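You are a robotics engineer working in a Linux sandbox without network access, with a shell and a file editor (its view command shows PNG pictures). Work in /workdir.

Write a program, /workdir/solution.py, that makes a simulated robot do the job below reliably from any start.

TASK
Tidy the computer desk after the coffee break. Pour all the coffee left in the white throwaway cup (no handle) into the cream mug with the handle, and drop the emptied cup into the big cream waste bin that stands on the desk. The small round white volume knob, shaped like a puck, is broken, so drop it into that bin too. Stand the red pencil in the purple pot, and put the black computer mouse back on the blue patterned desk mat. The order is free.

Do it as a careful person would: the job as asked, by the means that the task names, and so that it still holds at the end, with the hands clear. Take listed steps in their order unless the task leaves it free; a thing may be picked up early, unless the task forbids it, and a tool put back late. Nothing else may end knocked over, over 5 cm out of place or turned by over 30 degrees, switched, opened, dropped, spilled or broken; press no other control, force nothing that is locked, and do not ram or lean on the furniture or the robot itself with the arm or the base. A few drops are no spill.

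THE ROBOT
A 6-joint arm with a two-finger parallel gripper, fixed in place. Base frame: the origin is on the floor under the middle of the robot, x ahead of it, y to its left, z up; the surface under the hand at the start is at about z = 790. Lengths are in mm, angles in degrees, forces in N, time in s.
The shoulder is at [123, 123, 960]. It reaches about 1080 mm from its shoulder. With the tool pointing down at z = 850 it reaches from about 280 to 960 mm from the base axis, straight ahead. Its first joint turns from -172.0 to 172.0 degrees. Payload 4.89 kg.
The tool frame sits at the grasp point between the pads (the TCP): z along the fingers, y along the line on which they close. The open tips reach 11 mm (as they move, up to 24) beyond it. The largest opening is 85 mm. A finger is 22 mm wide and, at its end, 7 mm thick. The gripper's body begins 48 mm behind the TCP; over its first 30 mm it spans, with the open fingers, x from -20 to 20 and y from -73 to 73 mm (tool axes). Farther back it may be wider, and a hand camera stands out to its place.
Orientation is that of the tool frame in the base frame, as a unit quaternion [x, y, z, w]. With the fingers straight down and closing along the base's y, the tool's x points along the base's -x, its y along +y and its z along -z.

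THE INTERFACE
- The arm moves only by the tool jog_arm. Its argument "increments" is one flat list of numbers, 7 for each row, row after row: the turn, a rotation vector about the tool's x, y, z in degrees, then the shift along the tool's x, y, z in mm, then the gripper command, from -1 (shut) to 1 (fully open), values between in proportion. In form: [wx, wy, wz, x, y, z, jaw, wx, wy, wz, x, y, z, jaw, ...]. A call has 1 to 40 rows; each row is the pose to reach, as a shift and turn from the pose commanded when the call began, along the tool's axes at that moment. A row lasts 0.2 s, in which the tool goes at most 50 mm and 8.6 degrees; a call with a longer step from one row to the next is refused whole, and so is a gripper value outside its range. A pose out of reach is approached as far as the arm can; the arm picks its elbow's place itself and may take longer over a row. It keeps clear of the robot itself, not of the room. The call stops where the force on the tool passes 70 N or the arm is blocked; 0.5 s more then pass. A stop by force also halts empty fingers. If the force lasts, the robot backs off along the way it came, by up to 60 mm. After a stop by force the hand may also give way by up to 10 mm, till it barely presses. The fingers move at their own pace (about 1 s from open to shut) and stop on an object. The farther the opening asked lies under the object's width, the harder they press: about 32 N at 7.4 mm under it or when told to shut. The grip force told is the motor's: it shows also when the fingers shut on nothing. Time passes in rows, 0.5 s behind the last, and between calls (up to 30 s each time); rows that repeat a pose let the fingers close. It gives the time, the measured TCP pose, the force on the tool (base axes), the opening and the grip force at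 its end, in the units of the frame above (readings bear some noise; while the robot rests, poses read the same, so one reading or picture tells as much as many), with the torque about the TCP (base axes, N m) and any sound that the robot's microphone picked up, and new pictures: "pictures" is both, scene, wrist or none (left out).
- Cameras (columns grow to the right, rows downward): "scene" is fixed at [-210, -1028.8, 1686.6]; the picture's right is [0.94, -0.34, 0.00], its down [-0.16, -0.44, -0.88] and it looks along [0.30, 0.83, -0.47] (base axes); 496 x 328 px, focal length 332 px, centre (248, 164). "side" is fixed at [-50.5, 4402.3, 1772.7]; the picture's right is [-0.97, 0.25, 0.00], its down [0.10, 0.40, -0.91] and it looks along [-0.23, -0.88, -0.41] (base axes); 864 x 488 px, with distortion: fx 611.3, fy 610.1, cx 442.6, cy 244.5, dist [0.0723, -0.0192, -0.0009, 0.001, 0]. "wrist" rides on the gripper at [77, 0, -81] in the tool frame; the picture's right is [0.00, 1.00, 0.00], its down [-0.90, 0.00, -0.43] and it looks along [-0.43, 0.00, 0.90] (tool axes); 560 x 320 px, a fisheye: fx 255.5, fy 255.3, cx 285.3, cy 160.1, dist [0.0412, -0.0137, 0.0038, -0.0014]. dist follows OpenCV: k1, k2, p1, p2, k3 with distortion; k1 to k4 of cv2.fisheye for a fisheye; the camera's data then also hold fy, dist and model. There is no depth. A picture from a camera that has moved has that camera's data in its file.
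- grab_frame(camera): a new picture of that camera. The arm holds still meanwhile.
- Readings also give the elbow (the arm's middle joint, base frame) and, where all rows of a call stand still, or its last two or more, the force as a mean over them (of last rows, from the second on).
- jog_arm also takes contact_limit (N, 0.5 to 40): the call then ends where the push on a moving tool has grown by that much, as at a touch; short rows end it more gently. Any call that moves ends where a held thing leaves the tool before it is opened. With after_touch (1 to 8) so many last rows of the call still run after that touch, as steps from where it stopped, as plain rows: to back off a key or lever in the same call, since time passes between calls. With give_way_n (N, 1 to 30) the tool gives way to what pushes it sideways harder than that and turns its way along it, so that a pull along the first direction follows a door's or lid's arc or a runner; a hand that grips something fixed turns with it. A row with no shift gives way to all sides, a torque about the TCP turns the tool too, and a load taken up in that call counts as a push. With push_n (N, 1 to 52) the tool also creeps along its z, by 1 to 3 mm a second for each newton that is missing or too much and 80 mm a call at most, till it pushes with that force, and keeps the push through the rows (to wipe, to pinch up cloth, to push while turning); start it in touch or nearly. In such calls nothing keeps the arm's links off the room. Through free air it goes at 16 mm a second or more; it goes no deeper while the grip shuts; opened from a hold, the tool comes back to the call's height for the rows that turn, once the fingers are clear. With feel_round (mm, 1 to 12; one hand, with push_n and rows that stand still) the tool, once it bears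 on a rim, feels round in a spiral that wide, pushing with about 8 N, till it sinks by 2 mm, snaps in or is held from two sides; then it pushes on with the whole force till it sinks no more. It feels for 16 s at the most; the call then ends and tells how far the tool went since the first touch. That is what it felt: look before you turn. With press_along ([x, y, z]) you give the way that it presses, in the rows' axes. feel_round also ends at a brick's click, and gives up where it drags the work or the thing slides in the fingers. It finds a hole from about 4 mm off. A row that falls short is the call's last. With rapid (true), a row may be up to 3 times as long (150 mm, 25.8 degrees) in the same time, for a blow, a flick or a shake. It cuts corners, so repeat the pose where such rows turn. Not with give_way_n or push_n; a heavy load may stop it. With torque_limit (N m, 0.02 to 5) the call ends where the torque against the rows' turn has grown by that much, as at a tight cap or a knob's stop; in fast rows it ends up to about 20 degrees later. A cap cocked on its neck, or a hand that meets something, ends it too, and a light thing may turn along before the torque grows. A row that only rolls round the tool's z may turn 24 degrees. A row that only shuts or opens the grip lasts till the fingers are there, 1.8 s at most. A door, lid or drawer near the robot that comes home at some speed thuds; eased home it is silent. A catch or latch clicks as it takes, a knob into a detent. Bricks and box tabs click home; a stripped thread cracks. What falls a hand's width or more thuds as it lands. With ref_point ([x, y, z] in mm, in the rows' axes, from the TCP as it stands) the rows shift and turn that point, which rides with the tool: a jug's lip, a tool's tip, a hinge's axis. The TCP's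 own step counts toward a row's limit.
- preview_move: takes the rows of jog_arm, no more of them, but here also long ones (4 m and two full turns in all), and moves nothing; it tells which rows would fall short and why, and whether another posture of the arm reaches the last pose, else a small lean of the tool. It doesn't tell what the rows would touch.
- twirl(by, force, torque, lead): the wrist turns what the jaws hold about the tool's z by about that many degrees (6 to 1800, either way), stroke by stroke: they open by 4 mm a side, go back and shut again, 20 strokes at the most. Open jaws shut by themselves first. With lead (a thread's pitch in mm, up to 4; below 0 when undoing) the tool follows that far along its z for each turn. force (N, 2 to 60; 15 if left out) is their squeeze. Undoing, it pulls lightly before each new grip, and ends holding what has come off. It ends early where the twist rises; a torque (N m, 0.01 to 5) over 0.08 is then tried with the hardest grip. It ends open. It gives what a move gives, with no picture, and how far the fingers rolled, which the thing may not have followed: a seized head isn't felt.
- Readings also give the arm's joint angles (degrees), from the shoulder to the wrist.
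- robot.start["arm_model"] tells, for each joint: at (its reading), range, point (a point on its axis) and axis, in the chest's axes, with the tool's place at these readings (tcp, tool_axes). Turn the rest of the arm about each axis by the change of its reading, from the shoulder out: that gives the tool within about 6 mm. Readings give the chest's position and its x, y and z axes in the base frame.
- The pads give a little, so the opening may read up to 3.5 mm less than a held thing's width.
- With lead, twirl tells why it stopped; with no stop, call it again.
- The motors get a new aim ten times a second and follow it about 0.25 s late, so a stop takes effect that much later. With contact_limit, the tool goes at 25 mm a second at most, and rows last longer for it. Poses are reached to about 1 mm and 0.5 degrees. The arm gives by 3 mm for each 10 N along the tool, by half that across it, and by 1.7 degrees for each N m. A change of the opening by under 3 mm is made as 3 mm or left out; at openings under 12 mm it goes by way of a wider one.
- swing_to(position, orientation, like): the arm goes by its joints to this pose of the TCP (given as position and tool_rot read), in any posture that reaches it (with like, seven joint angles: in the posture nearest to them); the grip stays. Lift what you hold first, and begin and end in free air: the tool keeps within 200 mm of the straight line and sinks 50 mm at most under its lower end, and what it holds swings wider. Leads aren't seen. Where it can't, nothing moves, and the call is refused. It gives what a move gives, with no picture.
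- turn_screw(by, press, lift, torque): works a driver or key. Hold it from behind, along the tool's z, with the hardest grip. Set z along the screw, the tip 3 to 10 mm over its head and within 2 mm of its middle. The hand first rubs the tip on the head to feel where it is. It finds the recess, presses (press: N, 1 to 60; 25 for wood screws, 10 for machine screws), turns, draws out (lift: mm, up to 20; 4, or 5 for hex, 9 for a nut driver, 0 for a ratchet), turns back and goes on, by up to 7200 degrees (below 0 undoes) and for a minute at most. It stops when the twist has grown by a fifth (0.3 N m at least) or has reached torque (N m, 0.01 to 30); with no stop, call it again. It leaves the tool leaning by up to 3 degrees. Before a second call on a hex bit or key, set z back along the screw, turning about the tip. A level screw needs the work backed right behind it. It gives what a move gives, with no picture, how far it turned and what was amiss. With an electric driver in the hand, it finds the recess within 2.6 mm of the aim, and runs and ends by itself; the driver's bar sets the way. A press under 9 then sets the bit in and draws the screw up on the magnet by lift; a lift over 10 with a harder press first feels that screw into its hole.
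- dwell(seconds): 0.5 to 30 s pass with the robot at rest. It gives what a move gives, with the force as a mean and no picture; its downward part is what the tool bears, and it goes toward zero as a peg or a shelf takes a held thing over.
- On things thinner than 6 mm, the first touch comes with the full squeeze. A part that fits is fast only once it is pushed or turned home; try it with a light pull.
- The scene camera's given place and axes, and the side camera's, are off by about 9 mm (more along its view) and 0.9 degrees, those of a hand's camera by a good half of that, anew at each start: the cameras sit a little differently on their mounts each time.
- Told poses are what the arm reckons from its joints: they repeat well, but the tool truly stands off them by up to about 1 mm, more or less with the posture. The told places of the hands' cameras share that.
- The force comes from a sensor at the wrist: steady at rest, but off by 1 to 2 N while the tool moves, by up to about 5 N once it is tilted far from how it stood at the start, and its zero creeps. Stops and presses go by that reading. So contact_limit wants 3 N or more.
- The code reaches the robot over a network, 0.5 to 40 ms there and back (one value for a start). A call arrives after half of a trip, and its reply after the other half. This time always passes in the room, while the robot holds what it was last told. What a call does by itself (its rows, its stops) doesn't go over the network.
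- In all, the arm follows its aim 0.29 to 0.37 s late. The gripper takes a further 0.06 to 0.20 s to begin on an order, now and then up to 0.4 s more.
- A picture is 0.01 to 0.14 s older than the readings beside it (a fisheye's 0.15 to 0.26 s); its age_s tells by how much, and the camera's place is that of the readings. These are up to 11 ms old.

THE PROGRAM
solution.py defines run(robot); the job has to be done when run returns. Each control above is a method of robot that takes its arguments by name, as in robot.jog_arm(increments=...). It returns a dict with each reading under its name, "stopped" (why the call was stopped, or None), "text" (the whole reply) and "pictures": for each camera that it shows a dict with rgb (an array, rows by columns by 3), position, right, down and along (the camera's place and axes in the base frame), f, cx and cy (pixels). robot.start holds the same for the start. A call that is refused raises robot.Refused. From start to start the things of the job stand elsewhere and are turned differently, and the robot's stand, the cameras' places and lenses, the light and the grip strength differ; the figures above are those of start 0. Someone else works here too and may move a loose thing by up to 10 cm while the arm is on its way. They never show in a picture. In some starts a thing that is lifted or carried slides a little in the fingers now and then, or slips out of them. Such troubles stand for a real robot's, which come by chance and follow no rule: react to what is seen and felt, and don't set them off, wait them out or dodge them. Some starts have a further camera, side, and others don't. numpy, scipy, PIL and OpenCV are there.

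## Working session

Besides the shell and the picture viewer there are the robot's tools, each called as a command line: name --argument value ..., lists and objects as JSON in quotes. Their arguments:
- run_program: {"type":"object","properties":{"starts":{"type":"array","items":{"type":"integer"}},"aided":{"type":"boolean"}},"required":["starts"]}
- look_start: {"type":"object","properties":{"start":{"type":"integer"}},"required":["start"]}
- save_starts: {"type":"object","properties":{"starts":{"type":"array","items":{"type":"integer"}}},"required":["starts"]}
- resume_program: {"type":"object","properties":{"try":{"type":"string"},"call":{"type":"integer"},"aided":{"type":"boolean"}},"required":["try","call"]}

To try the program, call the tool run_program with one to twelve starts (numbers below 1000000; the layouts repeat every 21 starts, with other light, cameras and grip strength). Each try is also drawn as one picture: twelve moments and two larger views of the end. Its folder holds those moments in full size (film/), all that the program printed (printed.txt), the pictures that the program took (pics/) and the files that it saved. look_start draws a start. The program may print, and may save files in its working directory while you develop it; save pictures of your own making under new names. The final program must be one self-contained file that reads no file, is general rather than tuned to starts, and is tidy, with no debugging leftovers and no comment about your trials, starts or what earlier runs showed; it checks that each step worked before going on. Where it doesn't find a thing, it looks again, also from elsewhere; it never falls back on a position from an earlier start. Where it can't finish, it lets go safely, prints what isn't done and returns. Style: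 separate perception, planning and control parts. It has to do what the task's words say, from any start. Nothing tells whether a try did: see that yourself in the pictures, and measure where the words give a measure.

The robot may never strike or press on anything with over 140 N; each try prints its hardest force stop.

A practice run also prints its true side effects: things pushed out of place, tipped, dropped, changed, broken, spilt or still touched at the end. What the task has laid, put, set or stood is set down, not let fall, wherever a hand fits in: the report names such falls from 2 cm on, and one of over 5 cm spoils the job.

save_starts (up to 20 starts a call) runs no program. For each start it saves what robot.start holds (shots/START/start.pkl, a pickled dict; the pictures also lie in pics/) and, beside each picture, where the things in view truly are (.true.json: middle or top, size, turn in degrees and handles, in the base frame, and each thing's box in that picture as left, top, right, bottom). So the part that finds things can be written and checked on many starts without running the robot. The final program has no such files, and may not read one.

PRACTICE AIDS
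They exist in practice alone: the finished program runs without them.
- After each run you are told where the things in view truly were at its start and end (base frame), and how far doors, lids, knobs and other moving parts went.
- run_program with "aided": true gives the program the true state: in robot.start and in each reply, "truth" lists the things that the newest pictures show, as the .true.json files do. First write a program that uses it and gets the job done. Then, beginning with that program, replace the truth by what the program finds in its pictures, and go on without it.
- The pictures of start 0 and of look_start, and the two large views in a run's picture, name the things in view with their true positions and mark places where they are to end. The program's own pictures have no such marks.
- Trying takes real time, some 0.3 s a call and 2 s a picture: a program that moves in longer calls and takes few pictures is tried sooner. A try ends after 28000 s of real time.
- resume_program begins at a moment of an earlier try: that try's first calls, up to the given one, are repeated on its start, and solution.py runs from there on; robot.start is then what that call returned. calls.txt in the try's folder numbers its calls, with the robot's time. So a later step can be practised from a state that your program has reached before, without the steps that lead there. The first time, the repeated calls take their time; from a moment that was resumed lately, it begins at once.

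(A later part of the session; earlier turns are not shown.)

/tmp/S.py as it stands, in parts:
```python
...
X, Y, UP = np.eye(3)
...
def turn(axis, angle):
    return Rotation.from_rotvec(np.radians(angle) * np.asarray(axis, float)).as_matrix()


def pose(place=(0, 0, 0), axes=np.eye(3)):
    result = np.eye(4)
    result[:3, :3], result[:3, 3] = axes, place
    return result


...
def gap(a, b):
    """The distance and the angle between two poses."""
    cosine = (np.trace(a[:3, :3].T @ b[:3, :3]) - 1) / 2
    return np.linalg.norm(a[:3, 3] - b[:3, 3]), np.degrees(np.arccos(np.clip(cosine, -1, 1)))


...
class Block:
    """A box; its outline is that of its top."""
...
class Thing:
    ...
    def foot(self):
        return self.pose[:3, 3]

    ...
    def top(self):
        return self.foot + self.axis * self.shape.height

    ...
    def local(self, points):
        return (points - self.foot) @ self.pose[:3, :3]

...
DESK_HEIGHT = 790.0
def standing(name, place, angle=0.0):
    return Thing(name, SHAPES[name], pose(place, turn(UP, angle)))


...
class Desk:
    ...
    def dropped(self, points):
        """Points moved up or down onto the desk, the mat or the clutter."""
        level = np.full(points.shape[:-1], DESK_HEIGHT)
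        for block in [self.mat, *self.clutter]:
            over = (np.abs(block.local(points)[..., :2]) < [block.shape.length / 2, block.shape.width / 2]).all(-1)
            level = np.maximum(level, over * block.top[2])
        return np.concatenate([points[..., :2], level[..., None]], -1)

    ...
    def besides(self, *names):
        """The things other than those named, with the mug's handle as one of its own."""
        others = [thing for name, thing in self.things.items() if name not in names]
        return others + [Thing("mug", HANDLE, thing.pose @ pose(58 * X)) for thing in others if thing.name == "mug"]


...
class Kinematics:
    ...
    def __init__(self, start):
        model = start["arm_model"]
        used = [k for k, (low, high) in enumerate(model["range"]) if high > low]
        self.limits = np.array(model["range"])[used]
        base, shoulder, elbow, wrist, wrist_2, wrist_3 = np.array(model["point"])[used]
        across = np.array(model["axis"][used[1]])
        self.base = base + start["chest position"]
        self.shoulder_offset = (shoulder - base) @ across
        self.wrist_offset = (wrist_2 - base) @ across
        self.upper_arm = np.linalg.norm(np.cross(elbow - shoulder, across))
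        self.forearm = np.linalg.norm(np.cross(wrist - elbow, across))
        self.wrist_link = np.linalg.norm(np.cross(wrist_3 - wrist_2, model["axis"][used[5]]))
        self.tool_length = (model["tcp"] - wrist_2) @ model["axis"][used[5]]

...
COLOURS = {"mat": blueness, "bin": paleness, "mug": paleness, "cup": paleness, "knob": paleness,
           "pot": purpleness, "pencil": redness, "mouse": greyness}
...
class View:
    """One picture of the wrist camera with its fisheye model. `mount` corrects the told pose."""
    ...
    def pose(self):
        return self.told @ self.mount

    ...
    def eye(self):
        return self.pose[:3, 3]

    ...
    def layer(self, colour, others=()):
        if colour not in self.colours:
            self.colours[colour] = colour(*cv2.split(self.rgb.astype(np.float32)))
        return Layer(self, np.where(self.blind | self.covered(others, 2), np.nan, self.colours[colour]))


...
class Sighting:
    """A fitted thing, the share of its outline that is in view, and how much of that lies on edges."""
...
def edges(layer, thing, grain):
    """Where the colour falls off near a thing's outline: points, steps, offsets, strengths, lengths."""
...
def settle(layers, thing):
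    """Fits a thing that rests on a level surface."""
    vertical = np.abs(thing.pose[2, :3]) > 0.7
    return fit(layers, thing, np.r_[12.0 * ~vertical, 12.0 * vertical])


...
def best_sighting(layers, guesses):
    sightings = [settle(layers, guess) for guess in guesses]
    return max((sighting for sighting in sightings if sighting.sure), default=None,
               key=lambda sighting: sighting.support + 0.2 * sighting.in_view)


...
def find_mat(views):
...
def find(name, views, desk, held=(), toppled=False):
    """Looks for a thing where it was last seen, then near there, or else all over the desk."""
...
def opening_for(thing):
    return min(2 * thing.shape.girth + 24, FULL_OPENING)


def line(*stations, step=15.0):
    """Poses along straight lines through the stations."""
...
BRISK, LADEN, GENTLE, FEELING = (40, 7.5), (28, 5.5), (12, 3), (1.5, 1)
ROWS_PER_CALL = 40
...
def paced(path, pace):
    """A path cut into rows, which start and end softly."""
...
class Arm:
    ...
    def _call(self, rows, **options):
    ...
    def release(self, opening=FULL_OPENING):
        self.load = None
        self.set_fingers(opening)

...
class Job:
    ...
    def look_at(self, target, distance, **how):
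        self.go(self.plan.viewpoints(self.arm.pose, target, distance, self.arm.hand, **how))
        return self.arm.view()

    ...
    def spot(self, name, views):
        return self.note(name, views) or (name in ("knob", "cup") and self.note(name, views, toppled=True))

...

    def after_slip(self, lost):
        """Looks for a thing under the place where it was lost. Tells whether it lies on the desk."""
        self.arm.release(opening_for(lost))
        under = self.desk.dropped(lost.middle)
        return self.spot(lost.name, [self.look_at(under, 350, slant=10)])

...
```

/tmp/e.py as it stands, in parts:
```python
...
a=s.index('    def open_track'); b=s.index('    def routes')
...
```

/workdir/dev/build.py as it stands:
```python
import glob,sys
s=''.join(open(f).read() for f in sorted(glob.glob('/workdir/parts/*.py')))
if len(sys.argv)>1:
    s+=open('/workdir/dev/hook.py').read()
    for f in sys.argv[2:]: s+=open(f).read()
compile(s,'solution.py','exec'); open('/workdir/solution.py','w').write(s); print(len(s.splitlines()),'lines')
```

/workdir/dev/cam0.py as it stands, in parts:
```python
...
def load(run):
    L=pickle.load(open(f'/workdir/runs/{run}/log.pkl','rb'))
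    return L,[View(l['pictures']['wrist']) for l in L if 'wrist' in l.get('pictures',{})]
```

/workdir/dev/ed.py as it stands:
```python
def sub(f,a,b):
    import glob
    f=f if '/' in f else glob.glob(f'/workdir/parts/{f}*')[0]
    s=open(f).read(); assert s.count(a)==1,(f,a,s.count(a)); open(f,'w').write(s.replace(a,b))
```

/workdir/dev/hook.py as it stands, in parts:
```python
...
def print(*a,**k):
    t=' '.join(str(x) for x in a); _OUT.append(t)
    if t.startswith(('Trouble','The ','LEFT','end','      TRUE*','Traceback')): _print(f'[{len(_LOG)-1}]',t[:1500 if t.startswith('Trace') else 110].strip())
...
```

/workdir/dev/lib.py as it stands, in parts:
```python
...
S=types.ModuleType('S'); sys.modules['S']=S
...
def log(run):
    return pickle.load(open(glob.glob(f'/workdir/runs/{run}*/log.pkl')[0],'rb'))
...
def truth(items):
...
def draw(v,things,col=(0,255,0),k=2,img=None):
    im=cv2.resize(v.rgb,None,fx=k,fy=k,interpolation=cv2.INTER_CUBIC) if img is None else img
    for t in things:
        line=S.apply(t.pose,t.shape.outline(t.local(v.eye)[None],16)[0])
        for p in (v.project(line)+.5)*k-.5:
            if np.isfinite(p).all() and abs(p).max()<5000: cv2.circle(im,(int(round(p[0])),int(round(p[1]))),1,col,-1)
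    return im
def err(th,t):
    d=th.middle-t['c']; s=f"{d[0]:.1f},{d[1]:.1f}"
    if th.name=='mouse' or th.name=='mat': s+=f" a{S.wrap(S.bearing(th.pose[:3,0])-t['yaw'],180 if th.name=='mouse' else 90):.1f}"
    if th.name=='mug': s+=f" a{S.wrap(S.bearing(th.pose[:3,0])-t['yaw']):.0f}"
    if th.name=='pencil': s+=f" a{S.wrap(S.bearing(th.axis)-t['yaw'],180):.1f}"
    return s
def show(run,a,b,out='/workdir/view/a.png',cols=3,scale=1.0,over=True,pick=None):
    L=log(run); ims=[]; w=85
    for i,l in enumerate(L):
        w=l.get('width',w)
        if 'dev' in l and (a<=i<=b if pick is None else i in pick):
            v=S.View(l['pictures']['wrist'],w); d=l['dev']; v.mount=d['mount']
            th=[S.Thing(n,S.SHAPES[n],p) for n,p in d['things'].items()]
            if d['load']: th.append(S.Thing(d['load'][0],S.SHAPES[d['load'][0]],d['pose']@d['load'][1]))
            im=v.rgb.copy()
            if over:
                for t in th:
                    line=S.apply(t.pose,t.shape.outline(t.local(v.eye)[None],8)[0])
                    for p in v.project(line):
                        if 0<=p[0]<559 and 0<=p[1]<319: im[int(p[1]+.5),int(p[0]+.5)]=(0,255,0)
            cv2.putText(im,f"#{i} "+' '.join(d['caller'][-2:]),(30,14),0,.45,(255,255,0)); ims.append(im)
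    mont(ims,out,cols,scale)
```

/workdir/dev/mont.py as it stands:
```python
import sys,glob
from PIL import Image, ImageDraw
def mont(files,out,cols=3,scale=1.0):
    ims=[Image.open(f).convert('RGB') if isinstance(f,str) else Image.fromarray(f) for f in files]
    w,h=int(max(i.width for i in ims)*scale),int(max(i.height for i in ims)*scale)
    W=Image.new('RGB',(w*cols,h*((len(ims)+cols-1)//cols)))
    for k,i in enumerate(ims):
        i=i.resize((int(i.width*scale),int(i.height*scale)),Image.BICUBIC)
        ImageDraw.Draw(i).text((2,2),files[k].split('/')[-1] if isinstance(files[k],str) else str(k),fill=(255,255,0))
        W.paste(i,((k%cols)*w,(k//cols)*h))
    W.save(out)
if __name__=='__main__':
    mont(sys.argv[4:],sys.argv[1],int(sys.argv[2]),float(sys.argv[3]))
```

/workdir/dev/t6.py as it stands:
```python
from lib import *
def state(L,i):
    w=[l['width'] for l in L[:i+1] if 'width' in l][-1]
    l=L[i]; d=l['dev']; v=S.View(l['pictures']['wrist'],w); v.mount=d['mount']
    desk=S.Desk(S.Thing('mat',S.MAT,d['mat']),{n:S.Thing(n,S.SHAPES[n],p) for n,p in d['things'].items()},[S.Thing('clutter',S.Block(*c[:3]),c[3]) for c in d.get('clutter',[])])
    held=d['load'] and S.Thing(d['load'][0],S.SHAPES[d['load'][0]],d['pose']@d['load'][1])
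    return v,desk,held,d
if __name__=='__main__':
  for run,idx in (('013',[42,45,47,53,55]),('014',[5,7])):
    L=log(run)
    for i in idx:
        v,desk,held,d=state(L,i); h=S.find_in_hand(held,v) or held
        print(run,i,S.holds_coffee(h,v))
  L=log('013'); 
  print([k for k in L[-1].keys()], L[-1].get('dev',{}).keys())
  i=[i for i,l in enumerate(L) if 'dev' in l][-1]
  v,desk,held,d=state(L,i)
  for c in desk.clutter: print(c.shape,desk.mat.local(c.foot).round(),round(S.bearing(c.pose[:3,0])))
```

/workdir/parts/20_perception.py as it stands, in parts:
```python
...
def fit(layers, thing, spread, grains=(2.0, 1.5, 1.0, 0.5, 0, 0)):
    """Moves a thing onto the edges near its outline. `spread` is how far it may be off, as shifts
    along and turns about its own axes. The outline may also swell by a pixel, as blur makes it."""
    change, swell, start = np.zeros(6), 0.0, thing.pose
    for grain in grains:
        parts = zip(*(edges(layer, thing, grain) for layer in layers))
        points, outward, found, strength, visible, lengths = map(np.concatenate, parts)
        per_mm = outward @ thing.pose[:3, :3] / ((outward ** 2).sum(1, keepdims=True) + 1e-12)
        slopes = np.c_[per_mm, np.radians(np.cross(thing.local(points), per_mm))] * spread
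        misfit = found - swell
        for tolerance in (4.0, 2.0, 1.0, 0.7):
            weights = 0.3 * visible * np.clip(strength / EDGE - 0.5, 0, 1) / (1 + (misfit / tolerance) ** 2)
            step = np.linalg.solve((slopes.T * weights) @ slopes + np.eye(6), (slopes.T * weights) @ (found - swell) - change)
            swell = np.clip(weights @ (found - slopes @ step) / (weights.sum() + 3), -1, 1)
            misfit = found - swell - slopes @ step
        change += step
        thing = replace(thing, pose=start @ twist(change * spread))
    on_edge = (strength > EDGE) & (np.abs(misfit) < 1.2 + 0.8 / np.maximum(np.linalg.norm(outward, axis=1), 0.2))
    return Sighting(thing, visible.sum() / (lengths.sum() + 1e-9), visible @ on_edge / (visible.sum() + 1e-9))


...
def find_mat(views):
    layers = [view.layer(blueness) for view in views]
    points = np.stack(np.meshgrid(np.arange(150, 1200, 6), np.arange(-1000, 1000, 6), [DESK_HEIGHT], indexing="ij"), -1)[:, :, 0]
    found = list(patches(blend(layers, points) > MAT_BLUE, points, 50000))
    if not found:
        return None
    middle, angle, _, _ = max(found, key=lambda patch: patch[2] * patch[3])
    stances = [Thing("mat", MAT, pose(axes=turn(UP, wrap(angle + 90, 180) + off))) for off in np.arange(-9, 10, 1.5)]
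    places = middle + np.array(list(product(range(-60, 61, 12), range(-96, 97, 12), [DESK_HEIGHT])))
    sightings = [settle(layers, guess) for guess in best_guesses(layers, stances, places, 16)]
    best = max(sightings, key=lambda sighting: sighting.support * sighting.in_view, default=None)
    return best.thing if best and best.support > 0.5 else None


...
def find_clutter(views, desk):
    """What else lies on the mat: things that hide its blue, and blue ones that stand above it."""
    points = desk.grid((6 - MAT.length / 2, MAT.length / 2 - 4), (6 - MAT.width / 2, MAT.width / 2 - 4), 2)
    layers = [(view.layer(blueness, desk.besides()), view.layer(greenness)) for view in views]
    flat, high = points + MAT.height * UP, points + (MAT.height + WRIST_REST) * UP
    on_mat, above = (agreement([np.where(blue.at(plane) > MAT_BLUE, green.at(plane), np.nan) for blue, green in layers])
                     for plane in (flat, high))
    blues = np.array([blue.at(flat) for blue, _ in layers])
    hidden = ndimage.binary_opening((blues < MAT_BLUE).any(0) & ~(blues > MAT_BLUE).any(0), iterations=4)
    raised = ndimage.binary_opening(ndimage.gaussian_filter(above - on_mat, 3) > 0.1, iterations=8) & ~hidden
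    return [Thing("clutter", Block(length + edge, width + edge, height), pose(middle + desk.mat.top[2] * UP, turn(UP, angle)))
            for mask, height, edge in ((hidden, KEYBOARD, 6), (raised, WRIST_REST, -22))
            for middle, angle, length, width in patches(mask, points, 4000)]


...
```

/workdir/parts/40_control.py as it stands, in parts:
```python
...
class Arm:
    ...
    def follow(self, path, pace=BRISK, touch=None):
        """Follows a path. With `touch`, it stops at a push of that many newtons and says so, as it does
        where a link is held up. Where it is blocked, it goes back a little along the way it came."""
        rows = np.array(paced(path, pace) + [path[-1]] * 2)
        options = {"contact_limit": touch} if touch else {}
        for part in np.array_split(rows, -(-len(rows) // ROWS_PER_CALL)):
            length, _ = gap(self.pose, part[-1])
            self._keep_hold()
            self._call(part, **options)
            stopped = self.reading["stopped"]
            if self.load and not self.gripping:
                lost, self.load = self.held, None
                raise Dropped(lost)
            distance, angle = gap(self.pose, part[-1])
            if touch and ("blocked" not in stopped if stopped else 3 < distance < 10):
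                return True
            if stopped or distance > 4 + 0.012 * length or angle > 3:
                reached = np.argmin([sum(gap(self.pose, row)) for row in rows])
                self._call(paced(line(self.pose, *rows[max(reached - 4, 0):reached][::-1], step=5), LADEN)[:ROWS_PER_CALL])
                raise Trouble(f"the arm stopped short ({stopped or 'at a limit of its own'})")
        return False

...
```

```bash
cd /workdir/dev; cat ed.py; cat > e40.py <<'E'
from ed import sub
sub('20','''    """High on neutral black; lower on the brown desk and on the blue mat."""
    warmth = np.log((cv2.GaussianBlur(r, (0, 0), 1.2) + 3) / (cv2.GaussianBlur(b, (0, 0), 1.2) + 3))
    return -6 * np.minimum(np.where(warmth > -0.15, warmth, -0.3 - warmth), 0.35)
''','''    """High on neutral black; lower on the reddish brown desk and on the blue mat."""
    r, g, b = (np.log(cv2.GaussianBlur(channel, (0, 0), 1.2) + 3) for channel in (r, g, b))
    return -np.minimum(np.maximum(4 * (r - b) + 8 * (r - g), 6 * (2 * b - r - g) - 2), 3)
''')
sub('20','''    """A fitted thing, the share of its outline that is in view, and how much of that lies on edges."""''',
'''    """A fitted thing, the share of its outline that the best view shows, and how much of all that
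    is shown lies on edges."""''')
sub('20','''        parts = zip(*(edges(layer, thing, grain) for layer in layers))
        points, outward, found, strength, visible, lengths = map(np.concatenate, parts)
''','''        parts = [edges(layer, thing, grain) for layer in layers]
        points, outward, found, strength, visible, _ = map(np.concatenate, zip(*parts))
''')
sub('20','''    return Sighting(thing, visible.sum() / (lengths.sum() + 1e-9), visible @ on_edge / (visible.sum() + 1e-9))
''','''    in_view = max(shown.sum() / (lengths.sum() + 1e-9) for *_, shown, lengths in parts)
    return Sighting(thing, in_view, visible @ on_edge / (visible.sum() + 1e-9))
''')
E
python3 e40.py
cat > t35.py <<'E'
from lib import *
from t6 import state
import sys
runs=sorted(glob.glob('/workdir/runs/0[12]*/log.pkl')); runs=[r for r in runs if r.split('/')[-2][:3]>='016'][int(sys.argv[1])::2]
R={}; M=[]
for run in runs:
    L=pickle.load(open(run,'rb'))
    idx=[i for i,l in enumerate(L) if 'dev' in l]
    first=[k for k in idx if L[k]['dev']['things']][0]
    _,desk,_,d=state(L,first)
    V=[S.View(L[0]['pictures']['wrist'],85)]+[S.View(L[i]['pictures']['wrist'],85) for i in idx if i<first]
    for v in V: v.mount=d['mount']
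    m=S.find_mat(V); M.append((np.linalg.norm(m.foot-desk.mat.foot),S.gap(m.pose,desk.mat.pose)[1]))
    for n,t in desk.things.items():
        s=S.settle([v.layer(S.COLOURS[n],desk.besides(n)) for v in V],t); R.setdefault(n,[]).append((s.in_view,s.support))
for n,x in R.items(): print(n,'in_view min',np.min(x,0).round(2),'med',np.median(x,0).round(2))
print('mat',np.max(M,0).round(2))
E
(timeout 560 python3 t35.py 0 > /tmp/a.txt 2>&1 &) ; timeout 560 python3 t35.py 1; sleep 5; cat /tmp/a.txt
```

```text
def sub(f,a,b):
    import glob
    f=f if '/' in f else glob.glob(f'/workdir/parts/{f}*')[0]
    s=open(f).read(); assert s.count(a)==1,(f,a,s.count(a)); open(f,'w').write(s.replace(a,b))
bin in_view min [0.92 0.85] med [1.   0.92]
mug in_view min [1.   0.94] med [1.   0.96]
cup in_view min [1.   0.94] med [1.   0.98]
pot in_view min [1.   0.79] med [1.   0.88]
knob in_view min [1.   0.81] med [1.   0.91]
pencil in_view min [1.   0.91] med [1.   0.98]
mouse in_view min [1.   0.86] med [1.   0.93]
mat [0. 0.]
bin in_view min [0.88 0.72] med [1.   0.92]
mug in_view min [1.   0.92] med [1.   0.96]
cup in_view min [1.   0.94] med [1.   0.99]
pot in_view min [1.   0.84] med [1.  0.9]
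knob in_view min [1.   0.86] med [1.   0.94]
pencil in_view min [1.   0.92] med [1.   0.99]
mouse in_view min [1.   0.85] med [1.   0.96]
mat [0.02 0.  ]
```

```bash
cd /workdir/dev; cat > e41.py <<'E'
from ed import sub
sub('20','''def best_sighting(layers, guesses):
    sightings = [settle(layers, guess) for guess in guesses]
    return max((sighting for sighting in sightings if sighting.sure), default=None,
''','''def best_sighting(layers, guesses):
    """The best fit among those seen nearly whole; half an outline fits too many other things."""
    sightings = [settle(layers, guess) for guess in guesses]
    return max((sighting for sighting in sightings if sighting.sure and sighting.in_view > 0.75), default=None,
''')
sub('50','''        """Looks for a thing under the place where it was lost. Tells whether it lies on the desk."""
        self.arm.release(opening_for(lost))
        under = self.desk.dropped(lost.middle)
        return self.spot(lost.name, [self.look_at(under, 350, slant=10)])
''','''        """Looks for a thing round the place where it was lost. Gives it if it lies on the desk there."""
        self.arm.release(opening_for(lost))
        under = self.desk.dropped(lost.middle)
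        view = self.look_at(under, 350, slant=10)
        self.desk.things[lost.name] = standing(lost.name, under)
        if not self.spot(lost.name, [view]):
            del self.desk.things[lost.name]
        return self.desk.things.get(lost.name)
''')
E
python3 e41.py
cat > t36.py <<'E'
from lib import *
from t6 import state
import sys
runs=sorted(glob.glob('/workdir/runs/0[12]*/log.pkl')); runs=[r for r in runs if r.split('/')[-2][:3]>='016']
for run in runs:
    L=pickle.load(open(run,'rb')); name=run.split('/')[-2]
    idx=[i for i,l in enumerate(L) if 'dev' in l]
    first=[k for k in idx if L[k]['dev']['things']][0]
    _,desk,_,d=state(L,first)
    V=[S.View(L[0]['pictures']['wrist'],85)]+[S.View(L[i]['pictures']['wrist'],85) for i in idx if i<first]
    for v in V: v.mount=d['mount']
    t=desk.things['bin']; s=S.settle([v.layer(S.paleness,desk.besides('bin')) for v in V],t)
    if s.support<.83:
        print(name,'bin',round(s.support,2),desk.mat.local(t.foot).round(),[(round(x.in_view,2),round(x.support,2)) for x in (S.settle([v.layer(S.paleness,desk.besides('bin'))],t) for v in V)])
        mont([draw(v,[t],k=1) for v in V[3:]],'/workdir/view/a.png',3,1.0)
    for i in idx:
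        if 'after_slip' in L[i]['dev']['caller']:
            v,desk,held,d=state(L,i); T=truth(L[i]['truth'])
            # which thing
            prev=[k for k in idx if k<i][-1]
            txt=open(run.replace('log.pkl','dev.txt')).read().split('\n')
            k=[j for j,x in enumerate(txt) if x.startswith('after_slip') and 0<i-int(x.split('#')[1].split()[0])<6][0]
            n=txt[k-1].split()[2]
            if n not in S.SHAPES: n=[x for x in txt[:k] if 'slipped' in x][-1].split()[2]
            j=int(txt[k].split('#')[1].split()[0]); under=desk.dropped(np.array(L[j]['position'],float))
            desk.things[n]=S.standing(n,under)
            th=S.find(n,[v],desk) or (n=='knob' and S.find(n,[v],desk,toppled=True))
            print('  ',name,i,n,'true off',np.round((T[n]['c']-under)[:2]),'->',th and err(th,T[n]))
E
python3 t36.py
```

```text
   016_start13 25 knob true off [-2.  0.] -> 0.3,1.2
   016_start13 95 pencil true off [  1. -29.] -> 0.2,-4.1 a-0.6
   016_start13 113 pencil true off [ -9. -43.] -> 1.1,-4.2 a0.1
   016_start14 35 knob true off [-1. -2.] -> -0.0,1.8
   016_start14 51 knob true off [-8. 14.] -> -0.5,1.7
   017_start0 78 pencil true off [  6. -61.] -> -0.0,-5.0 a0.4
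   017_start15 78 pencil true off [ -1. -32.] -> -0.3,-5.9 a0.3
   017_start17 28 knob true off [-12.  89.] -> 0.2,1.5
   017_start17 119 mouse true off [ 9. -1.] -> 0.4,1.4 a-0.4
   018_start0 82 pencil true off [-40. -16.] -> -0.3,-4.6 a0.0
   018_start0 124 mouse true off [ -4. -10.] -> -0.2,0.4 a-1.8
   018_start0 138 mouse true off [-0. -1.] -> -1.2,0.3 a-2.5
   018_start22 159 mouse true off [ 12. -44.] -> -0.7,-0.5 a-1.8
018_start23 bin 0.72 [ -96. -560.    0.] [(np.float64(1.0), np.float64(0.72)), (np.float64(0.0), np.float64(0.0)), (np.float64(0.0), np.float64(0.0)), (np.float64(0.54), np.float64(1.0)), (np.float64(1.0), np.float64(0.78)), (np.float64(1.0), np.float64(0.77))]
   018_start23 40 knob true off [ -4. -20.] -> 0.9,2.0
   018_start23 110 pencil true off [  1. -62.] -> 1.0,-4.3 a-0.2
   019_start25 78 pencil true off [  1. -46.] -> 0.6,-3.7 a0.5
   019_start25 96 pencil true off [19. 84.] -> -5.5,-0.1 a-0.4
   019_start29 26 knob true off [-18.  53.] -> 0.5,1.0
   019_start29 121 mouse true off [26. 12.] -> 0.2,0.4 a-0.1
   020_start25 26 knob true off [27. 56.] -> -0.9,1.3
   020_start25 120 mouse true off [ 92. -76.] -> 0.2,1.3 a1.1
   020_start29 29 knob true off [-81. -53.] -> 0.6,1.0
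   020_start34 123 mouse true off [ 2. -9.] -> -0.1,0.8 a1.8
```

View /workdir/view/a.png

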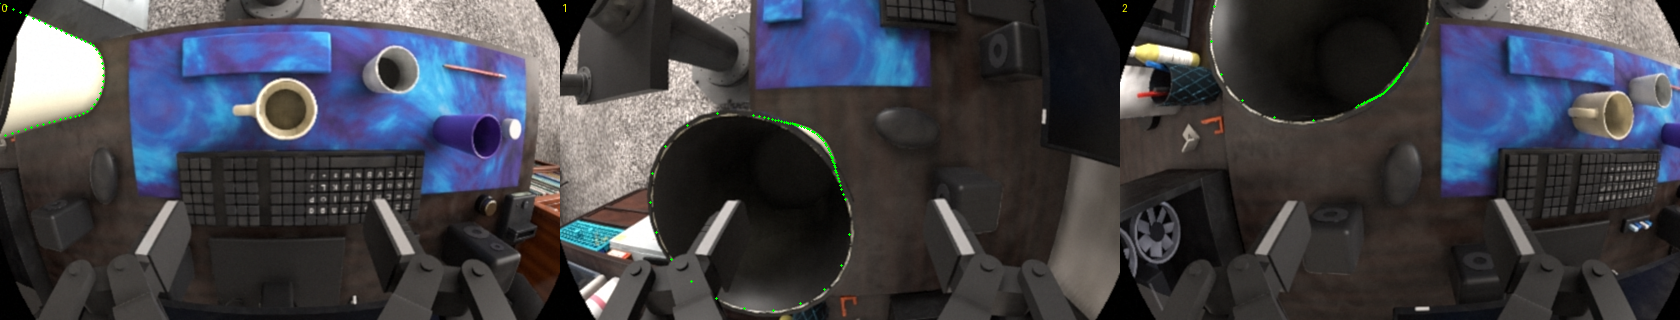

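```bash
cd /workdir/runs; for r in 01[6-9]_* 020_*; do echo -n "$r:"; grep -h "floor_shade" $r/dev.txt | awk '{printf " %.2f",$4}'; grep -h "litter_area" $r/dev.txt | awk '{printf " %d",$4}'; echo; done | paste - - | column -t
```

```text
bash: column: command not found
```

```bash
cd /workdir/runs; for r in 01[6-9]_* 020_*; do echo -n "${r/_start/-}:"; grep -h "floor_shade" $r/dev.txt | awk '{printf " %.2f",$4}'; grep -h "litter_area" $r/dev.txt | awk '{printf " %d",$4}'; echo; done | paste - - -
```

```text
016-10: 0.20 0.65 1323 6768	016-11: 0.20 0.90 1521 7092	016-12: 0.25 1.00 1341 6039
016-13: 0.15 0.88 1503 6822	016-14: 0.21 0.94 1440 4788	016-2: 0.33 0.90 1476 6471
016-8: 0.29 0.97 981 5787	016-9: 0.34 0.91 1494 7227	017-0: 0.28 0.96 1503 5229
017-15: 0.16 0.77 1467 5472	017-16: 0.11 0.61 1395 5121	017-17: 0.28 0.51 1485 5373
017-18: 0.32 0.89 1566 6651	017-19: 0.20 0.76 1242 6435	017-2: 0.32 0.91 1503 5409
017-6: 0.24 0.83 1026 6948	018-0: 0.28 0.76 1008 6345	018-1: 0.28 0.74 1575 6840
018-21: 0.31 0.70 1476 7299	018-22: 0.28 0.78 1161 5319	018-23: 0.37 0.77 1350 6867
018-3: 0.42 0.76 1296 6588	018-5: 0.26 0.81 1233 6804	018-7: 0.24 0.81 774 6525
019-24: 0.31 0.64 1440 6750	019-25: 0.28 0.63 1134 6363	019-26: 0.21 0.84 1422 5490
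019-27: 0.28 0.95 999 5490	019-28: 0.33 0.80 1296 5418	019-29: 0.29 0.88 1467 6426
019-30: 0.29 0.94 1494 4896	019-7: 0.23 0.88 1269 4914	020-25: 0.27 0.60 1053 5526
020-29: 0.27 0.96 1440 6156	020-31: 0.15 0.54 927 6498	020-32: 0.15 0.93 1035 6462
020-33: 0.21 0.92 1260 6417	020-34: 0.31 0.77 1269 6678	020-35: 0.32 0.77 1332 6894
020-36: 0.19 0.78 1521 6201		
```

```bash
cd /workdir; python3 dev/build.py; awk 'length>120{print FILENAME": "FNR": "length}' parts/*.py; python3 - <<'E'
import re,ast,collections
s=open('/workdir/solution.py').read(); t=ast.parse(s)
names=set()
for n in ast.walk(t):
    if isinstance(n,(ast.FunctionDef,ast.ClassDef)): names.add(n.name)
    if isinstance(n,(ast.Import,ast.ImportFrom)): names|={a.asname or a.name for a in n.names}
    if isinstance(n,ast.Name) and isinstance(n.ctx,ast.Store): names.add(n.id)
    if isinstance(n,ast.Attribute) and isinstance(n.ctx,ast.Store): names.add(n.attr)
print([n for n in names if len(re.findall(r'\b'+n+r'\b',s))<2])
E
python3 -m pyflakes solution.py 2>&1 | head
```

```text
1652 lines
parts/20_perception.py: 237: 126
parts/20_perception.py: 291: 129
parts/20_perception.py: 326: 126
parts/40_control.py: 84: 123
[]
python3.13: No module named pyflakes
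```

```bash
cd /workdir/dev; cat > e42.py <<'E'
from ed import sub
sub('20','''            step = np.linalg.solve((slopes.T * weights) @ slopes + np.eye(6), (slopes.T * weights) @ (found - swell) - change)
''','''            weighted = slopes.T * weights
            step = np.linalg.solve(weighted @ slopes + np.eye(6), weighted @ (found - swell) - change)
''')
sub('20','''    points = np.stack(np.meshgrid(np.arange(150, 1200, 6), np.arange(-1000, 1000, 6), [DESK_HEIGHT], indexing="ij"), -1)[:, :, 0]
''','''    ahead, left = np.mgrid[150:1200:6, -1000:1000:6]
    points = np.stack([ahead, left, np.full(ahead.shape, DESK_HEIGHT)], -1)
''')
sub('20','''    return [Thing("clutter", Block(length + edge, width + edge, height), pose(middle + desk.mat.top[2] * UP, turn(UP, angle)))
''','''    level = desk.mat.top[2] * UP
    return [Thing("clutter", Block(length + edge, width + edge, height), pose(middle + level, turn(UP, angle)))
''')
sub('40','''                self._call(paced(line(self.pose, *rows[max(reached - 4, 0):reached][::-1], step=5), LADEN)[:ROWS_PER_CALL])
''','''                way_back = line(self.pose, *rows[max(reached - 4, 0):reached][::-1], step=5)
                self._call(paced(way_back, LADEN)[:ROWS_PER_CALL])
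''')
E
python3 e42.py; cd ..; cat > /tmp/miss.py <<'E'

_find2=find; _missed=[0]
def find(name,views,*a,**k):
    r=_find2(name,views,*a,**k)
    if name=='bin' and not _missed[0] and r is not None and r.foot[1]>-9999:
        _missed[0]=1
        loc=_J[0].desk.mat.local(r.foot)
        if loc[0]<-85 and loc[1]>-600: print('The bin is missed on purpose'); return None
    return r
E
python3 dev/build.py dev /tmp/miss.py
```

```text
1742 lines
```

run_program --starts '[34,37,38,39,40,41,42,44]' --aided true

```text
start 34: the program ran to its end; ended at 270 s after 121 calls; force stops 0; side effects: none; picture: runs/021_start34/film.png
truly, at the start (base frame, mm): mixing cup middle [580.0, 260.0, 833.0], turned -180.0 degrees; mug middle [640.0, 82.0, 840.0], turned -90.0 degrees; volume knob middle [660.0, 580.0, 807.0], turned -180.0 degrees; pencil middle [550.0, 480.0, 797.0], turned -90.0 degrees; printed pot top [670.0, 400.0, 797.0], turned -180.0 degrees; fan test stand middle [-860.0, 3544.0, 893.0], turned 0.0 degrees; computer mouse middle [623.0, -234.0, 808.0], turned -88.0 degrees; desk mat middle [645.0, 230.0, 791.0], turned -180.0 degrees; wrist rest middle [545.0, 50.0, 799.0], turned -180.0 degrees
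truly, at the end (base frame, mm): mixing cup middle [653.0, -462.0, 825.0], turned 168.0 degrees; mug middle [640.0, 82.0, 840.0], turned -90.0 degrees; volume knob middle [635.0, -529.0, 808.0], turned 148.0 degrees; printed pot top [673.0, 401.0, 797.0], turned 179.0 degrees; fan test stand middle [-860.0, 3544.0, 893.0], turned 0.0 degrees; computer mouse middle [645.0, -130.0, 811.0], turned -90.0 degrees; desk mat middle [645.0, 230.0, 791.0], turned 180.0 degrees; wrist rest middle [545.0, 50.0, 799.0], turned 180.0 degrees; desk speaker middle [930.0, -130.0, 850.0], turned -90.0 degrees; desk speaker middle [840.0, -370.0, 850.0], turned -90.0 degrees; keyboard middle [775.0, 130.0, 808.0], turned -90.0 degrees; cream waste bin middle [640.0, -477.0, 908.0], turned -167.0 degrees; standing desk top top [650.0, 50.0, 790.0], turned -90.0 degrees; monitor middle [974.0, 80.0, 1062.0], turned -90.0 degrees
truly, parts that move: drive dock copy button slides from 0 (shut) to 4 (open) mm: -0 at the start, -0 to -0 on the way, -0 at the end; computer power switch turns from 0 (shut) to 44 (open) degrees: -0 at the start, -0 to -0 on the way, -0 at the end; middle computer fan turns from 0 (shut) to 360 (open) degrees: 0 at the start, 0 to 0 on the way, 0 at the end; top computer fan turns from 0 (shut) to 360 (open) degrees: 0 at the start, 0 to 0 on the way, 0 at the end; bottom computer fan turns from 0 (shut) to 360 (open) degrees: 0 at the start, 0 to 0 on the way, 0 at the end
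[68] TRUE* pencil moved by [ 77. -25.   0.] tilt 11
[72] TRUE* pencil moved by [5. 0. 0.] tilt 64
[121] LEFT []
[121] end t 270.3 calls 122 real 514

start 37: the program ran to its end; ended at 298 s after 131 calls; force stops 0; side effects: none; picture: runs/021_start37/film.png
truly, at the start (base frame, mm): mixing cup middle [480.0, 210.0, 833.0], turned 180.0 degrees; mug middle [540.0, 32.0, 840.0], turned -90.0 degrees; cream waste bin top [548.0, -518.0, 793.0], turned 86.0 degrees; volume knob middle [560.0, 530.0, 807.0], turned 180.0 degrees; pencil middle [450.0, 430.0, 797.0], turned -90.0 degrees; printed pot top [570.0, 350.0, 797.0], turned 180.0 degrees; fan test stand middle [-959.0, 3494.0, 893.0], turned 0.0 degrees; computer mouse middle [650.0, -310.0, 808.0], turned -100.0 degrees; desk mat middle [545.0, 180.0, 791.0], turned 180.0 degrees
truly, at the end (base frame, mm): mixing cup middle [540.0, -522.0, 834.0], turned 148.0 degrees; mug middle [540.0, 32.0, 840.0], turned -90.0 degrees; cream waste bin top [549.0, -517.0, 793.0], turned 86.0 degrees; volume knob middle [500.0, -544.0, 815.0], turned -58.0 degrees; pencil middle [562.0, 334.0, 881.0], turned 58.0 degrees; printed pot top [570.0, 350.0, 797.0], turned 180.0 degrees; fan test stand middle [-959.0, 3494.0, 893.0], turned 0.0 degrees; computer mouse middle [545.0, -180.0, 811.0], turned -89.0 degrees; desk mat middle [545.0, 180.0, 791.0], turned 180.0 degrees; wrist rest middle [445.0, 0.0, 799.0], turned 180.0 degrees; desk speaker middle [830.0, -180.0, 850.0], turned -90.0 degrees; desk speaker middle [740.0, -420.0, 850.0], turned -90.0 degrees; keyboard middle [675.0, 80.0, 808.0], turned -90.0 degrees; cream waste bin middle [549.0, -517.0, 908.0], turned 86.0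 degrees; standing desk top top [550.0, 0.0, 790.0], turned -90.0 degrees; monitor middle [874.0, 30.0, 1062.0], turned -90.0 degrees
truly, parts that move: drive dock copy button slides from 0 (shut) to 4 (open) mm: -0 at the start, -0 to -0 on the way, -0 at the end; small printer file dial turns from 0 (shut) to 120 (open) degrees: 0 at the start, 0 to 0 on the way, 0 at the end; small printer door turns from 0 (shut) to 110 (open) degrees: 0 at the start, 0 to 0 on the way, 0 at the end; small printer power switch turns from 0 (shut) to 44 (open) degrees: -0 at the start, -0 to -0 on the way, -0 at the end; computer power switch turns from 0 (shut) to 44 (open) degrees: -0 at the start, -0 to -0 on the way, -0 at the end; middle computer fan turns from 0 (shut) to 360 (open) degrees: 0 at the start, 0 to 0 on the way, 0 at the end; top computer fan turns from 0 (shut) to 360 (open) degrees: 0 at the start, 0 to 0 on the way, 0 at the end
[15] TRUE* knob moved by [-66.  30.   0.] tilt 0
[29] Trouble: the knob slipped out of the fingers.
[131] LEFT []
[131] end t 297.5 calls 132 real 546

start 38: the program ran to its end; ended at 330 s after 144 calls; force stops 0; side effects: none; picture: runs/021_start38/film.png
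truly, at the start (base frame, mm): mixing cup middle [530.0, 210.0, 833.0], turned 180.0 degrees; mug middle [590.0, 32.0, 840.0], turned -90.0 degrees; volume knob middle [610.0, 530.0, 807.0], turned 180.0 degrees; pencil middle [500.0, 430.0, 797.0], turned -90.0 degrees; printed pot top [620.0, 350.0, 797.0], turned 180.0 degrees; fan test stand middle [-882.0, 3474.0, 893.0], turned 19.0 degrees; computer mouse middle [700.0, -310.0, 808.0], turned -100.0 degrees; desk mat middle [595.0, 180.0, 791.0], turned 180.0 degrees
truly, at the end (base frame, mm): mixing cup middle [596.0, -469.0, 860.0], turned 110.0 degrees; mug middle [590.0, 32.0, 840.0], turned -90.0 degrees; volume knob middle [578.0, -505.0, 808.0], turned 155.0 degrees; pencil middle [609.0, 334.0, 881.0], turned 56.0 degrees; printed pot top [620.0, 350.0, 797.0], turned 180.0 degrees; fan test stand middle [-882.0, 3474.0, 893.0], turned 19.0 degrees; computer mouse middle [585.0, -180.0, 811.0], turned -90.0 degrees; desk mat middle [595.0, 180.0, 791.0], turned 180.0 degrees; wrist rest middle [495.0, 0.0, 799.0], turned 180.0 degrees; desk speaker middle [880.0, -180.0, 850.0], turned -90.0 degrees; cream waste bin middle [578.0, -510.0, 908.0], turned 178.0 degrees; desk speaker middle [790.0, -420.0, 850.0], turned -90.0 degrees; keyboard middle [725.0, 80.0, 808.0], turned -90.0 degrees; standing desk top top [600.0, 0.0, 790.0], turned -90.0 degrees; monitor middle [924.0, 30.0, 1062.0], turned -90.0 degrees
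truly, parts that move: drive dock copy button slides from 0 (shut) to 4 (open) mm: -0 at the start, -0 to -0 on the way, -0 at the end; computer power switch turns from 0 (shut) to 44 (open) degrees: -0 at the start, -0 to -0 on the way, -0 at the end; middle computer fan turns from 0 (shut) to 360 (open) degrees: 0 at the start, 0 to 0 on the way, 0 at the end; top computer fan turns from 0 (shut) to 360 (open) degrees: 0 at the start, 0 to 0 on the way, 0 at the end; bottom computer fan turns from 0 (shut) to 360 (open) degrees: 0 at the start, 0 to 0 on the way, 0 at the end
[24] Trouble: the knob slipped out of the fingers.
[120] Trouble: the mouse slipped out of the fingers.
[144] LEFT []
[144] end t 329.5 calls 145 real 599

start 39: the program ran to its end; ended at 267 s after 109 calls; force stops 0; side effects: none; picture: runs/021_start39/film.png
truly, at the start (base frame, mm): mixing cup middle [530.0, 260.0, 833.0], turned -180.0 degrees; mug middle [590.0, 82.0, 840.0], turned -90.0 degrees; cream waste bin top [625.0, -521.0, 793.0], turned 179.0 degrees; volume knob middle [610.0, 580.0, 807.0], turned -180.0 degrees; pencil middle [500.0, 480.0, 797.0], turned -90.0 degrees; printed pot top [620.0, 400.0, 797.0], turned -180.0 degrees; fan test stand middle [-910.0, 3544.0, 893.0], turned 0.0 degrees; computer mouse middle [568.0, -295.0, 808.0], turned -165.0 degrees; desk mat middle [595.0, 230.0, 791.0], turned -180.0 degrees
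truly, at the end (base frame, mm): mixing cup middle [627.0, -481.0, 834.0], turned -92.0 degrees; mug middle [590.0, 82.0, 840.0], turned -90.0 degrees; cream waste bin top [625.0, -522.0, 793.0], turned 179.0 degrees; volume knob middle [660.0, -557.0, 808.0], turned 161.0 degrees; pencil middle [619.0, 380.0, 881.0], turned 90.0 degrees; printed pot top [620.0, 400.0, 797.0], turned 180.0 degrees; fan test stand middle [-910.0, 3544.0, 893.0], turned 0.0 degrees; computer mouse middle [593.0, -130.0, 811.0], turned 89.0 degrees; desk mat middle [595.0, 230.0, 791.0], turned -180.0 degrees; wrist rest middle [495.0, 50.0, 799.0], turned -180.0 degrees; desk speaker middle [880.0, -130.0, 850.0], turned -90.0 degrees; desk speaker middle [790.0, -370.0, 850.0], turned -90.0 degrees; keyboard middle [725.0, 130.0, 808.0], turned -90.0 degrees; standing desk top top [600.0, 50.0, 790.0], turned -90.0 degrees; monitor middle [924.0, 80.0, 1062.0], turned -90.0 degrees; cream waste bin middle [625.0, -522.0, 908.0], turned 179.0 degrees
truly, parts that move: drive dock copy button slides from 0 (shut) to 4 (open) mm: -0 at the start, -0 to -0 on the way, -0 at the end; computer power switch turns from 0 (shut) to 44 (open) degrees: -0 at the start, -0 to -0 on the way, -0 at the end; middle computer fan turns from 0 (shut) to 360 (open) degrees: 0 at the start, 0 to 0 on the way, 0 at the end; top computer fan turns from 0 (shut) to 360 (open) degrees: 0 at the start, 0 to 0 on the way, 0 at the end; bottom computer fan turns from 0 (shut) to 360 (open) degrees: 0 at the start, 0 to 0 on the way, 0 at the end
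[109] LEFT []
[109] end t 266.5 calls 110 real 502

start 40: the program ran to its end; ended at 265 s after 114 calls; force stops 0; side effects: none; picture: runs/021_start40/film.png
truly, at the start (base frame, mm): mixing cup middle [580.0, 260.0, 833.0], turned 180.0 degrees; mug middle [640.0, 82.0, 840.0], turned -90.0 degrees; volume knob middle [660.0, 580.0, 807.0], turned 180.0 degrees; pencil middle [550.0, 480.0, 797.0], turned -90.0 degrees; printed pot top [670.0, 400.0, 797.0], turned 180.0 degrees; fan test stand middle [-859.0, 3544.0, 893.0], turned 0.0 degrees; computer mouse middle [568.0, -259.0, 808.0], turned -84.0 degrees; desk mat middle [645.0, 230.0, 791.0], turned 180.0 degrees
truly, at the end (base frame, mm): mixing cup middle [601.0, -502.0, 825.0], turned 85.0 degrees; mug middle [640.0, 82.0, 840.0], turned -90.0 degrees; volume knob middle [631.0, -446.0, 808.0], turned 121.0 degrees; printed pot top [670.0, 400.0, 797.0], turned 180.0 degrees; fan test stand middle [-859.0, 3544.0, 893.0], turned 0.0 degrees; computer mouse middle [645.0, -130.0, 811.0], turned -90.0 degrees; desk mat middle [645.0, 230.0, 791.0], turned 180.0 degrees; wrist rest middle [545.0, 50.0, 799.0], turned 180.0 degrees; desk speaker middle [930.0, -130.0, 850.0], turned -90.0 degrees; desk speaker middle [840.0, -370.0, 850.0], turned -90.0 degrees; keyboard middle [775.0, 130.0, 808.0], turned -90.0 degrees; cream waste bin middle [593.0, -474.0, 908.0], turned -49.0 degrees; standing desk top top [650.0, 50.0, 790.0], turned -90.0 degrees; monitor middle [974.0, 80.0, 1062.0], turned -90.0 degrees
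truly, parts that move: drive dock copy button slides from 0 (shut) to 4 (open) mm: -0 at the start, -0 to -0 on the way, -0 at the end; middle computer fan turns from 0 (shut) to 360 (open) degrees: 0 at the start, 0 to 0 on the way, 0 at the end; top computer fan turns from 0 (shut) to 360 (open) degrees: 0 at the start, 0 to 0 on the way, 0 at the end; bottom computer fan turns from 0 (shut) to 360 (open) degrees: 0 at the start, 0 to 0 on the way, 0 at the end; small printer file dial turns from 0 (shut) to 120 (open) degrees: 0 at the start, 0 to 0 on the way, 0 at the end; small printer door turns from 0 (shut) to 110 (open) degrees: 0 at the start, 0 to 0 on the way, 0 at the end; computer power switch turns from 0 (shut) to 44 (open) degrees: -0 at the start, -0 to -0 on the way, -0 at the end
[15] TRUE* knob moved by [ -8. -70.   0.] tilt 0
[114] LEFT []
[114] end t 264.6 calls 115 real 506

start 41: the program ran to its end; ended at 256 s after 109 calls; force stops 0; side effects: none; picture: runs/021_start41/film.png
truly, at the start (base frame, mm): mixing cup middle [480.0, 210.0, 833.0], turned 180.0 degrees; mug middle [540.0, 32.0, 840.0], turned -90.0 degrees; volume knob middle [560.0, 530.0, 807.0], turned 180.0 degrees; pencil middle [450.0, 430.0, 797.0], turned -90.0 degrees; printed pot top [570.0, 350.0, 797.0], turned 180.0 degrees; fan test stand middle [-959.0, 3494.0, 893.0], turned 0.0 degrees; computer mouse middle [442.0, -296.0, 808.0], turned 117.0 degrees; desk mat middle [545.0, 180.0, 791.0], turned 180.0 degrees
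truly, at the end (base frame, mm): mixing cup middle [460.0, -540.0, 825.0], turned -70.0 degrees; mug middle [540.0, 32.0, 840.0], turned -90.0 degrees; volume knob middle [518.0, -518.0, 808.0], turned 74.0 degrees; printed pot top [570.0, 350.0, 797.0], turned 180.0 degrees; fan test stand middle [-959.0, 3494.0, 893.0], turned 0.0 degrees; computer mouse middle [534.0, -179.0, 811.0], turned 91.0 degrees; desk mat middle [545.0, 180.0, 791.0], turned 180.0 degrees; wrist rest middle [445.0, 0.0, 799.0], turned 180.0 degrees; desk speaker middle [830.0, -180.0, 850.0], turned -90.0 degrees; desk speaker middle [740.0, -420.0, 850.0], turned -90.0 degrees; keyboard middle [675.0, 80.0, 808.0], turned -90.0 degrees; cream waste bin middle [483.0, -541.0, 908.0], turned -161.0 degrees; standing desk top top [550.0, 0.0, 790.0], turned -90.0 degrees; monitor middle [874.0, 30.0, 1062.0], turned -90.0 degrees
truly, parts that move: computer power switch turns from 0 (shut) to 44 (open) degrees: -0 at the start, -0 to -0 on the way, -0 at the end; drive dock copy button slides from 0 (shut) to 4 (open) mm: -0 at the start, -0 to -0 on the way, -0 at the end; middle computer fan turns from 0 (shut) to 360 (open) degrees: 0 at the start, 0 to 0 on the way, 0 at the end; top computer fan turns from 0 (shut) to 360 (open) degrees: 0 at the start, 0 to 0 on the way, 0 at the end; small printer file dial turns from 0 (shut) to 120 (open) degrees: 0 at the start, 0 to 0 on the way, 0 at the end
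[109] LEFT []
[109] end t 255.6 calls 110 real 501

start 42: the program ran to its end; ended at 264 s after 109 calls; force stops 0; side effects: none; picture: runs/021_start42/film.png
truly, at the start (base frame, mm): mixing cup middle [498.0, 266.0, 833.0], turned -177.0 degrees; mug middle [569.0, 92.0, 840.0], turned -87.0 degrees; volume knob middle [559.0, 590.0, 807.0], turned -177.0 degrees; pencil middle [455.0, 484.0, 797.0], turned -87.0 degrees; printed pot top [580.0, 411.0, 797.0], turned -177.0 degrees; fan test stand middle [-909.0, 3494.0, 893.0], turned 0.0 degrees; computer mouse middle [592.0, -306.0, 808.0], turned 70.0 degrees; desk mat middle [565.0, 240.0, 791.0], turned -177.0 degrees
truly, at the end (base frame, mm): mixing cup middle [518.0, -506.0, 834.0], turned 121.0 degrees; mug middle [569.0, 92.0, 840.0], turned -87.0 degrees; volume knob middle [561.0, -447.0, 815.0], turned 158.0 degrees; printed pot top [580.0, 411.0, 797.0], turned -177.0 degrees; fan test stand middle [-909.0, 3494.0, 893.0], turned 0.0 degrees; computer mouse middle [578.0, -120.0, 811.0], turned 94.0 degrees; desk mat middle [565.0, 240.0, 791.0], turned -177.0 degrees; wrist rest middle [476.0, 54.0, 799.0], turned -177.0 degrees; desk speaker middle [880.0, -180.0, 850.0], turned -90.0 degrees; keyboard middle [701.0, 148.0, 808.0], turned -87.0 degrees; standing desk top top [600.0, 0.0, 790.0], turned -90.0 degrees; monitor middle [924.0, 30.0, 1062.0], turned -90.0 degrees; cream waste bin middle [533.0, -493.0, 908.0], turned 9.0 degrees; desk speaker middle [790.0, -420.0, 850.0], turned -90.0 degrees
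truly, parts that move: drive dock copy button slides from 0 (shut) to 4 (open) mm: -0 at the start, -0 to -0 on the way, -0 at the end; middle computer fan turns from 0 (shut) to 360 (open) degrees: 0 at the start, 0 to 0 on the way, 0 at the end; top computer fan turns from 0 (shut) to 360 (open) degrees: 0 at the start, 0 to 0 on the way, 0 at the end; small printer file dial turns from 0 (shut) to 120 (open) degrees: 0 at the start, 0 to 0 on the way, 0 at the end; bottom computer fan turns from 0 (shut) to 360 (open) degrees: 0 at the start, 0 to 0 on the way, 0 at the end; small printer door turns from 0 (shut) to 110 (open) degrees: 0 at the start, 0 to 0 on the way, 0 at the end; computer power switch turns from 0 (shut) to 44 (open) degrees: -0 at the start, -0 to -0 on the way, -0 at the end
[109] LEFT []
[109] end t 263.8 calls 110 real 507

start 44: the program ran to its end; ended at 405 s after 158 calls; force stops 0; side effects: none; picture: runs/021_start44/film.png
truly, at the start (base frame, mm): mixing cup middle [480.0, 210.0, 833.0], turned -180.0 degrees; mug middle [540.0, 32.0, 840.0], turned -90.0 degrees; cream waste bin top [451.0, -381.0, 793.0], turned 89.0 degrees; volume knob middle [560.0, 530.0, 807.0], turned -180.0 degrees; pencil middle [450.0, 430.0, 797.0], turned -90.0 degrees; printed pot top [570.0, 350.0, 797.0], turned -180.0 degrees; fan test stand middle [-960.0, 3494.0, 893.0], turned 0.0 degrees; computer mouse middle [650.0, -310.0, 808.0], turned -100.0 degrees; desk mat middle [545.0, 180.0, 791.0], turned -180.0 degrees; monitor middle [874.0, 30.0, 1062.0], turned -90.0 degrees
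truly, at the end (base frame, mm): mixing cup middle [432.0, -367.0, 825.0], turned 78.0 degrees; mug middle [540.0, 32.0, 840.0], turned -90.0 degrees; cream waste bin top [449.0, -382.0, 793.0], turned 89.0 degrees; volume knob middle [495.0, -377.0, 808.0], turned 82.0 degrees; printed pot top [570.0, 350.0, 797.0], turned -180.0 degrees; fan test stand middle [-960.0, 3494.0, 893.0], turned 0.0 degrees; computer mouse middle [542.0, -181.0, 811.0], turned 101.0 degrees; desk mat middle [545.0, 180.0, 791.0], turned -180.0 degrees; cream waste bin middle [449.0, -382.0, 908.0], turned 89.0 degrees; wrist rest middle [445.0, 0.0, 799.0], turned -180.0 degrees; desk speaker middle [830.0, -180.0, 850.0], turned -90.0 degrees; desk speaker middle [740.0, -420.0, 850.0], turned -90.0 degrees; keyboard middle [675.0, 80.0, 808.0], turned -90.0 degrees; standing desk top top [550.0, 0.0, 790.0], turned -90.0 degrees; monitor middle [874.0, 30.0, 1062.0], turned -90.0 degrees
truly, parts that move: drive dock copy button slides from 0 (shut) to 4 (open) mm: -0 at the start, -0 to -0 on the way, -0 at the end; computer power switch turns from 0 (shut) to 44 (open) degrees: -0 at the start, -0 to -0 on the way, -0 at the end
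[10] The bin is missed on purpose
[20] Trouble: the bin is not to be seen.
[40] Trouble: the bin is not to be seen.
[158] LEFT []
[158] end t 404.6 calls 159 real 676
```

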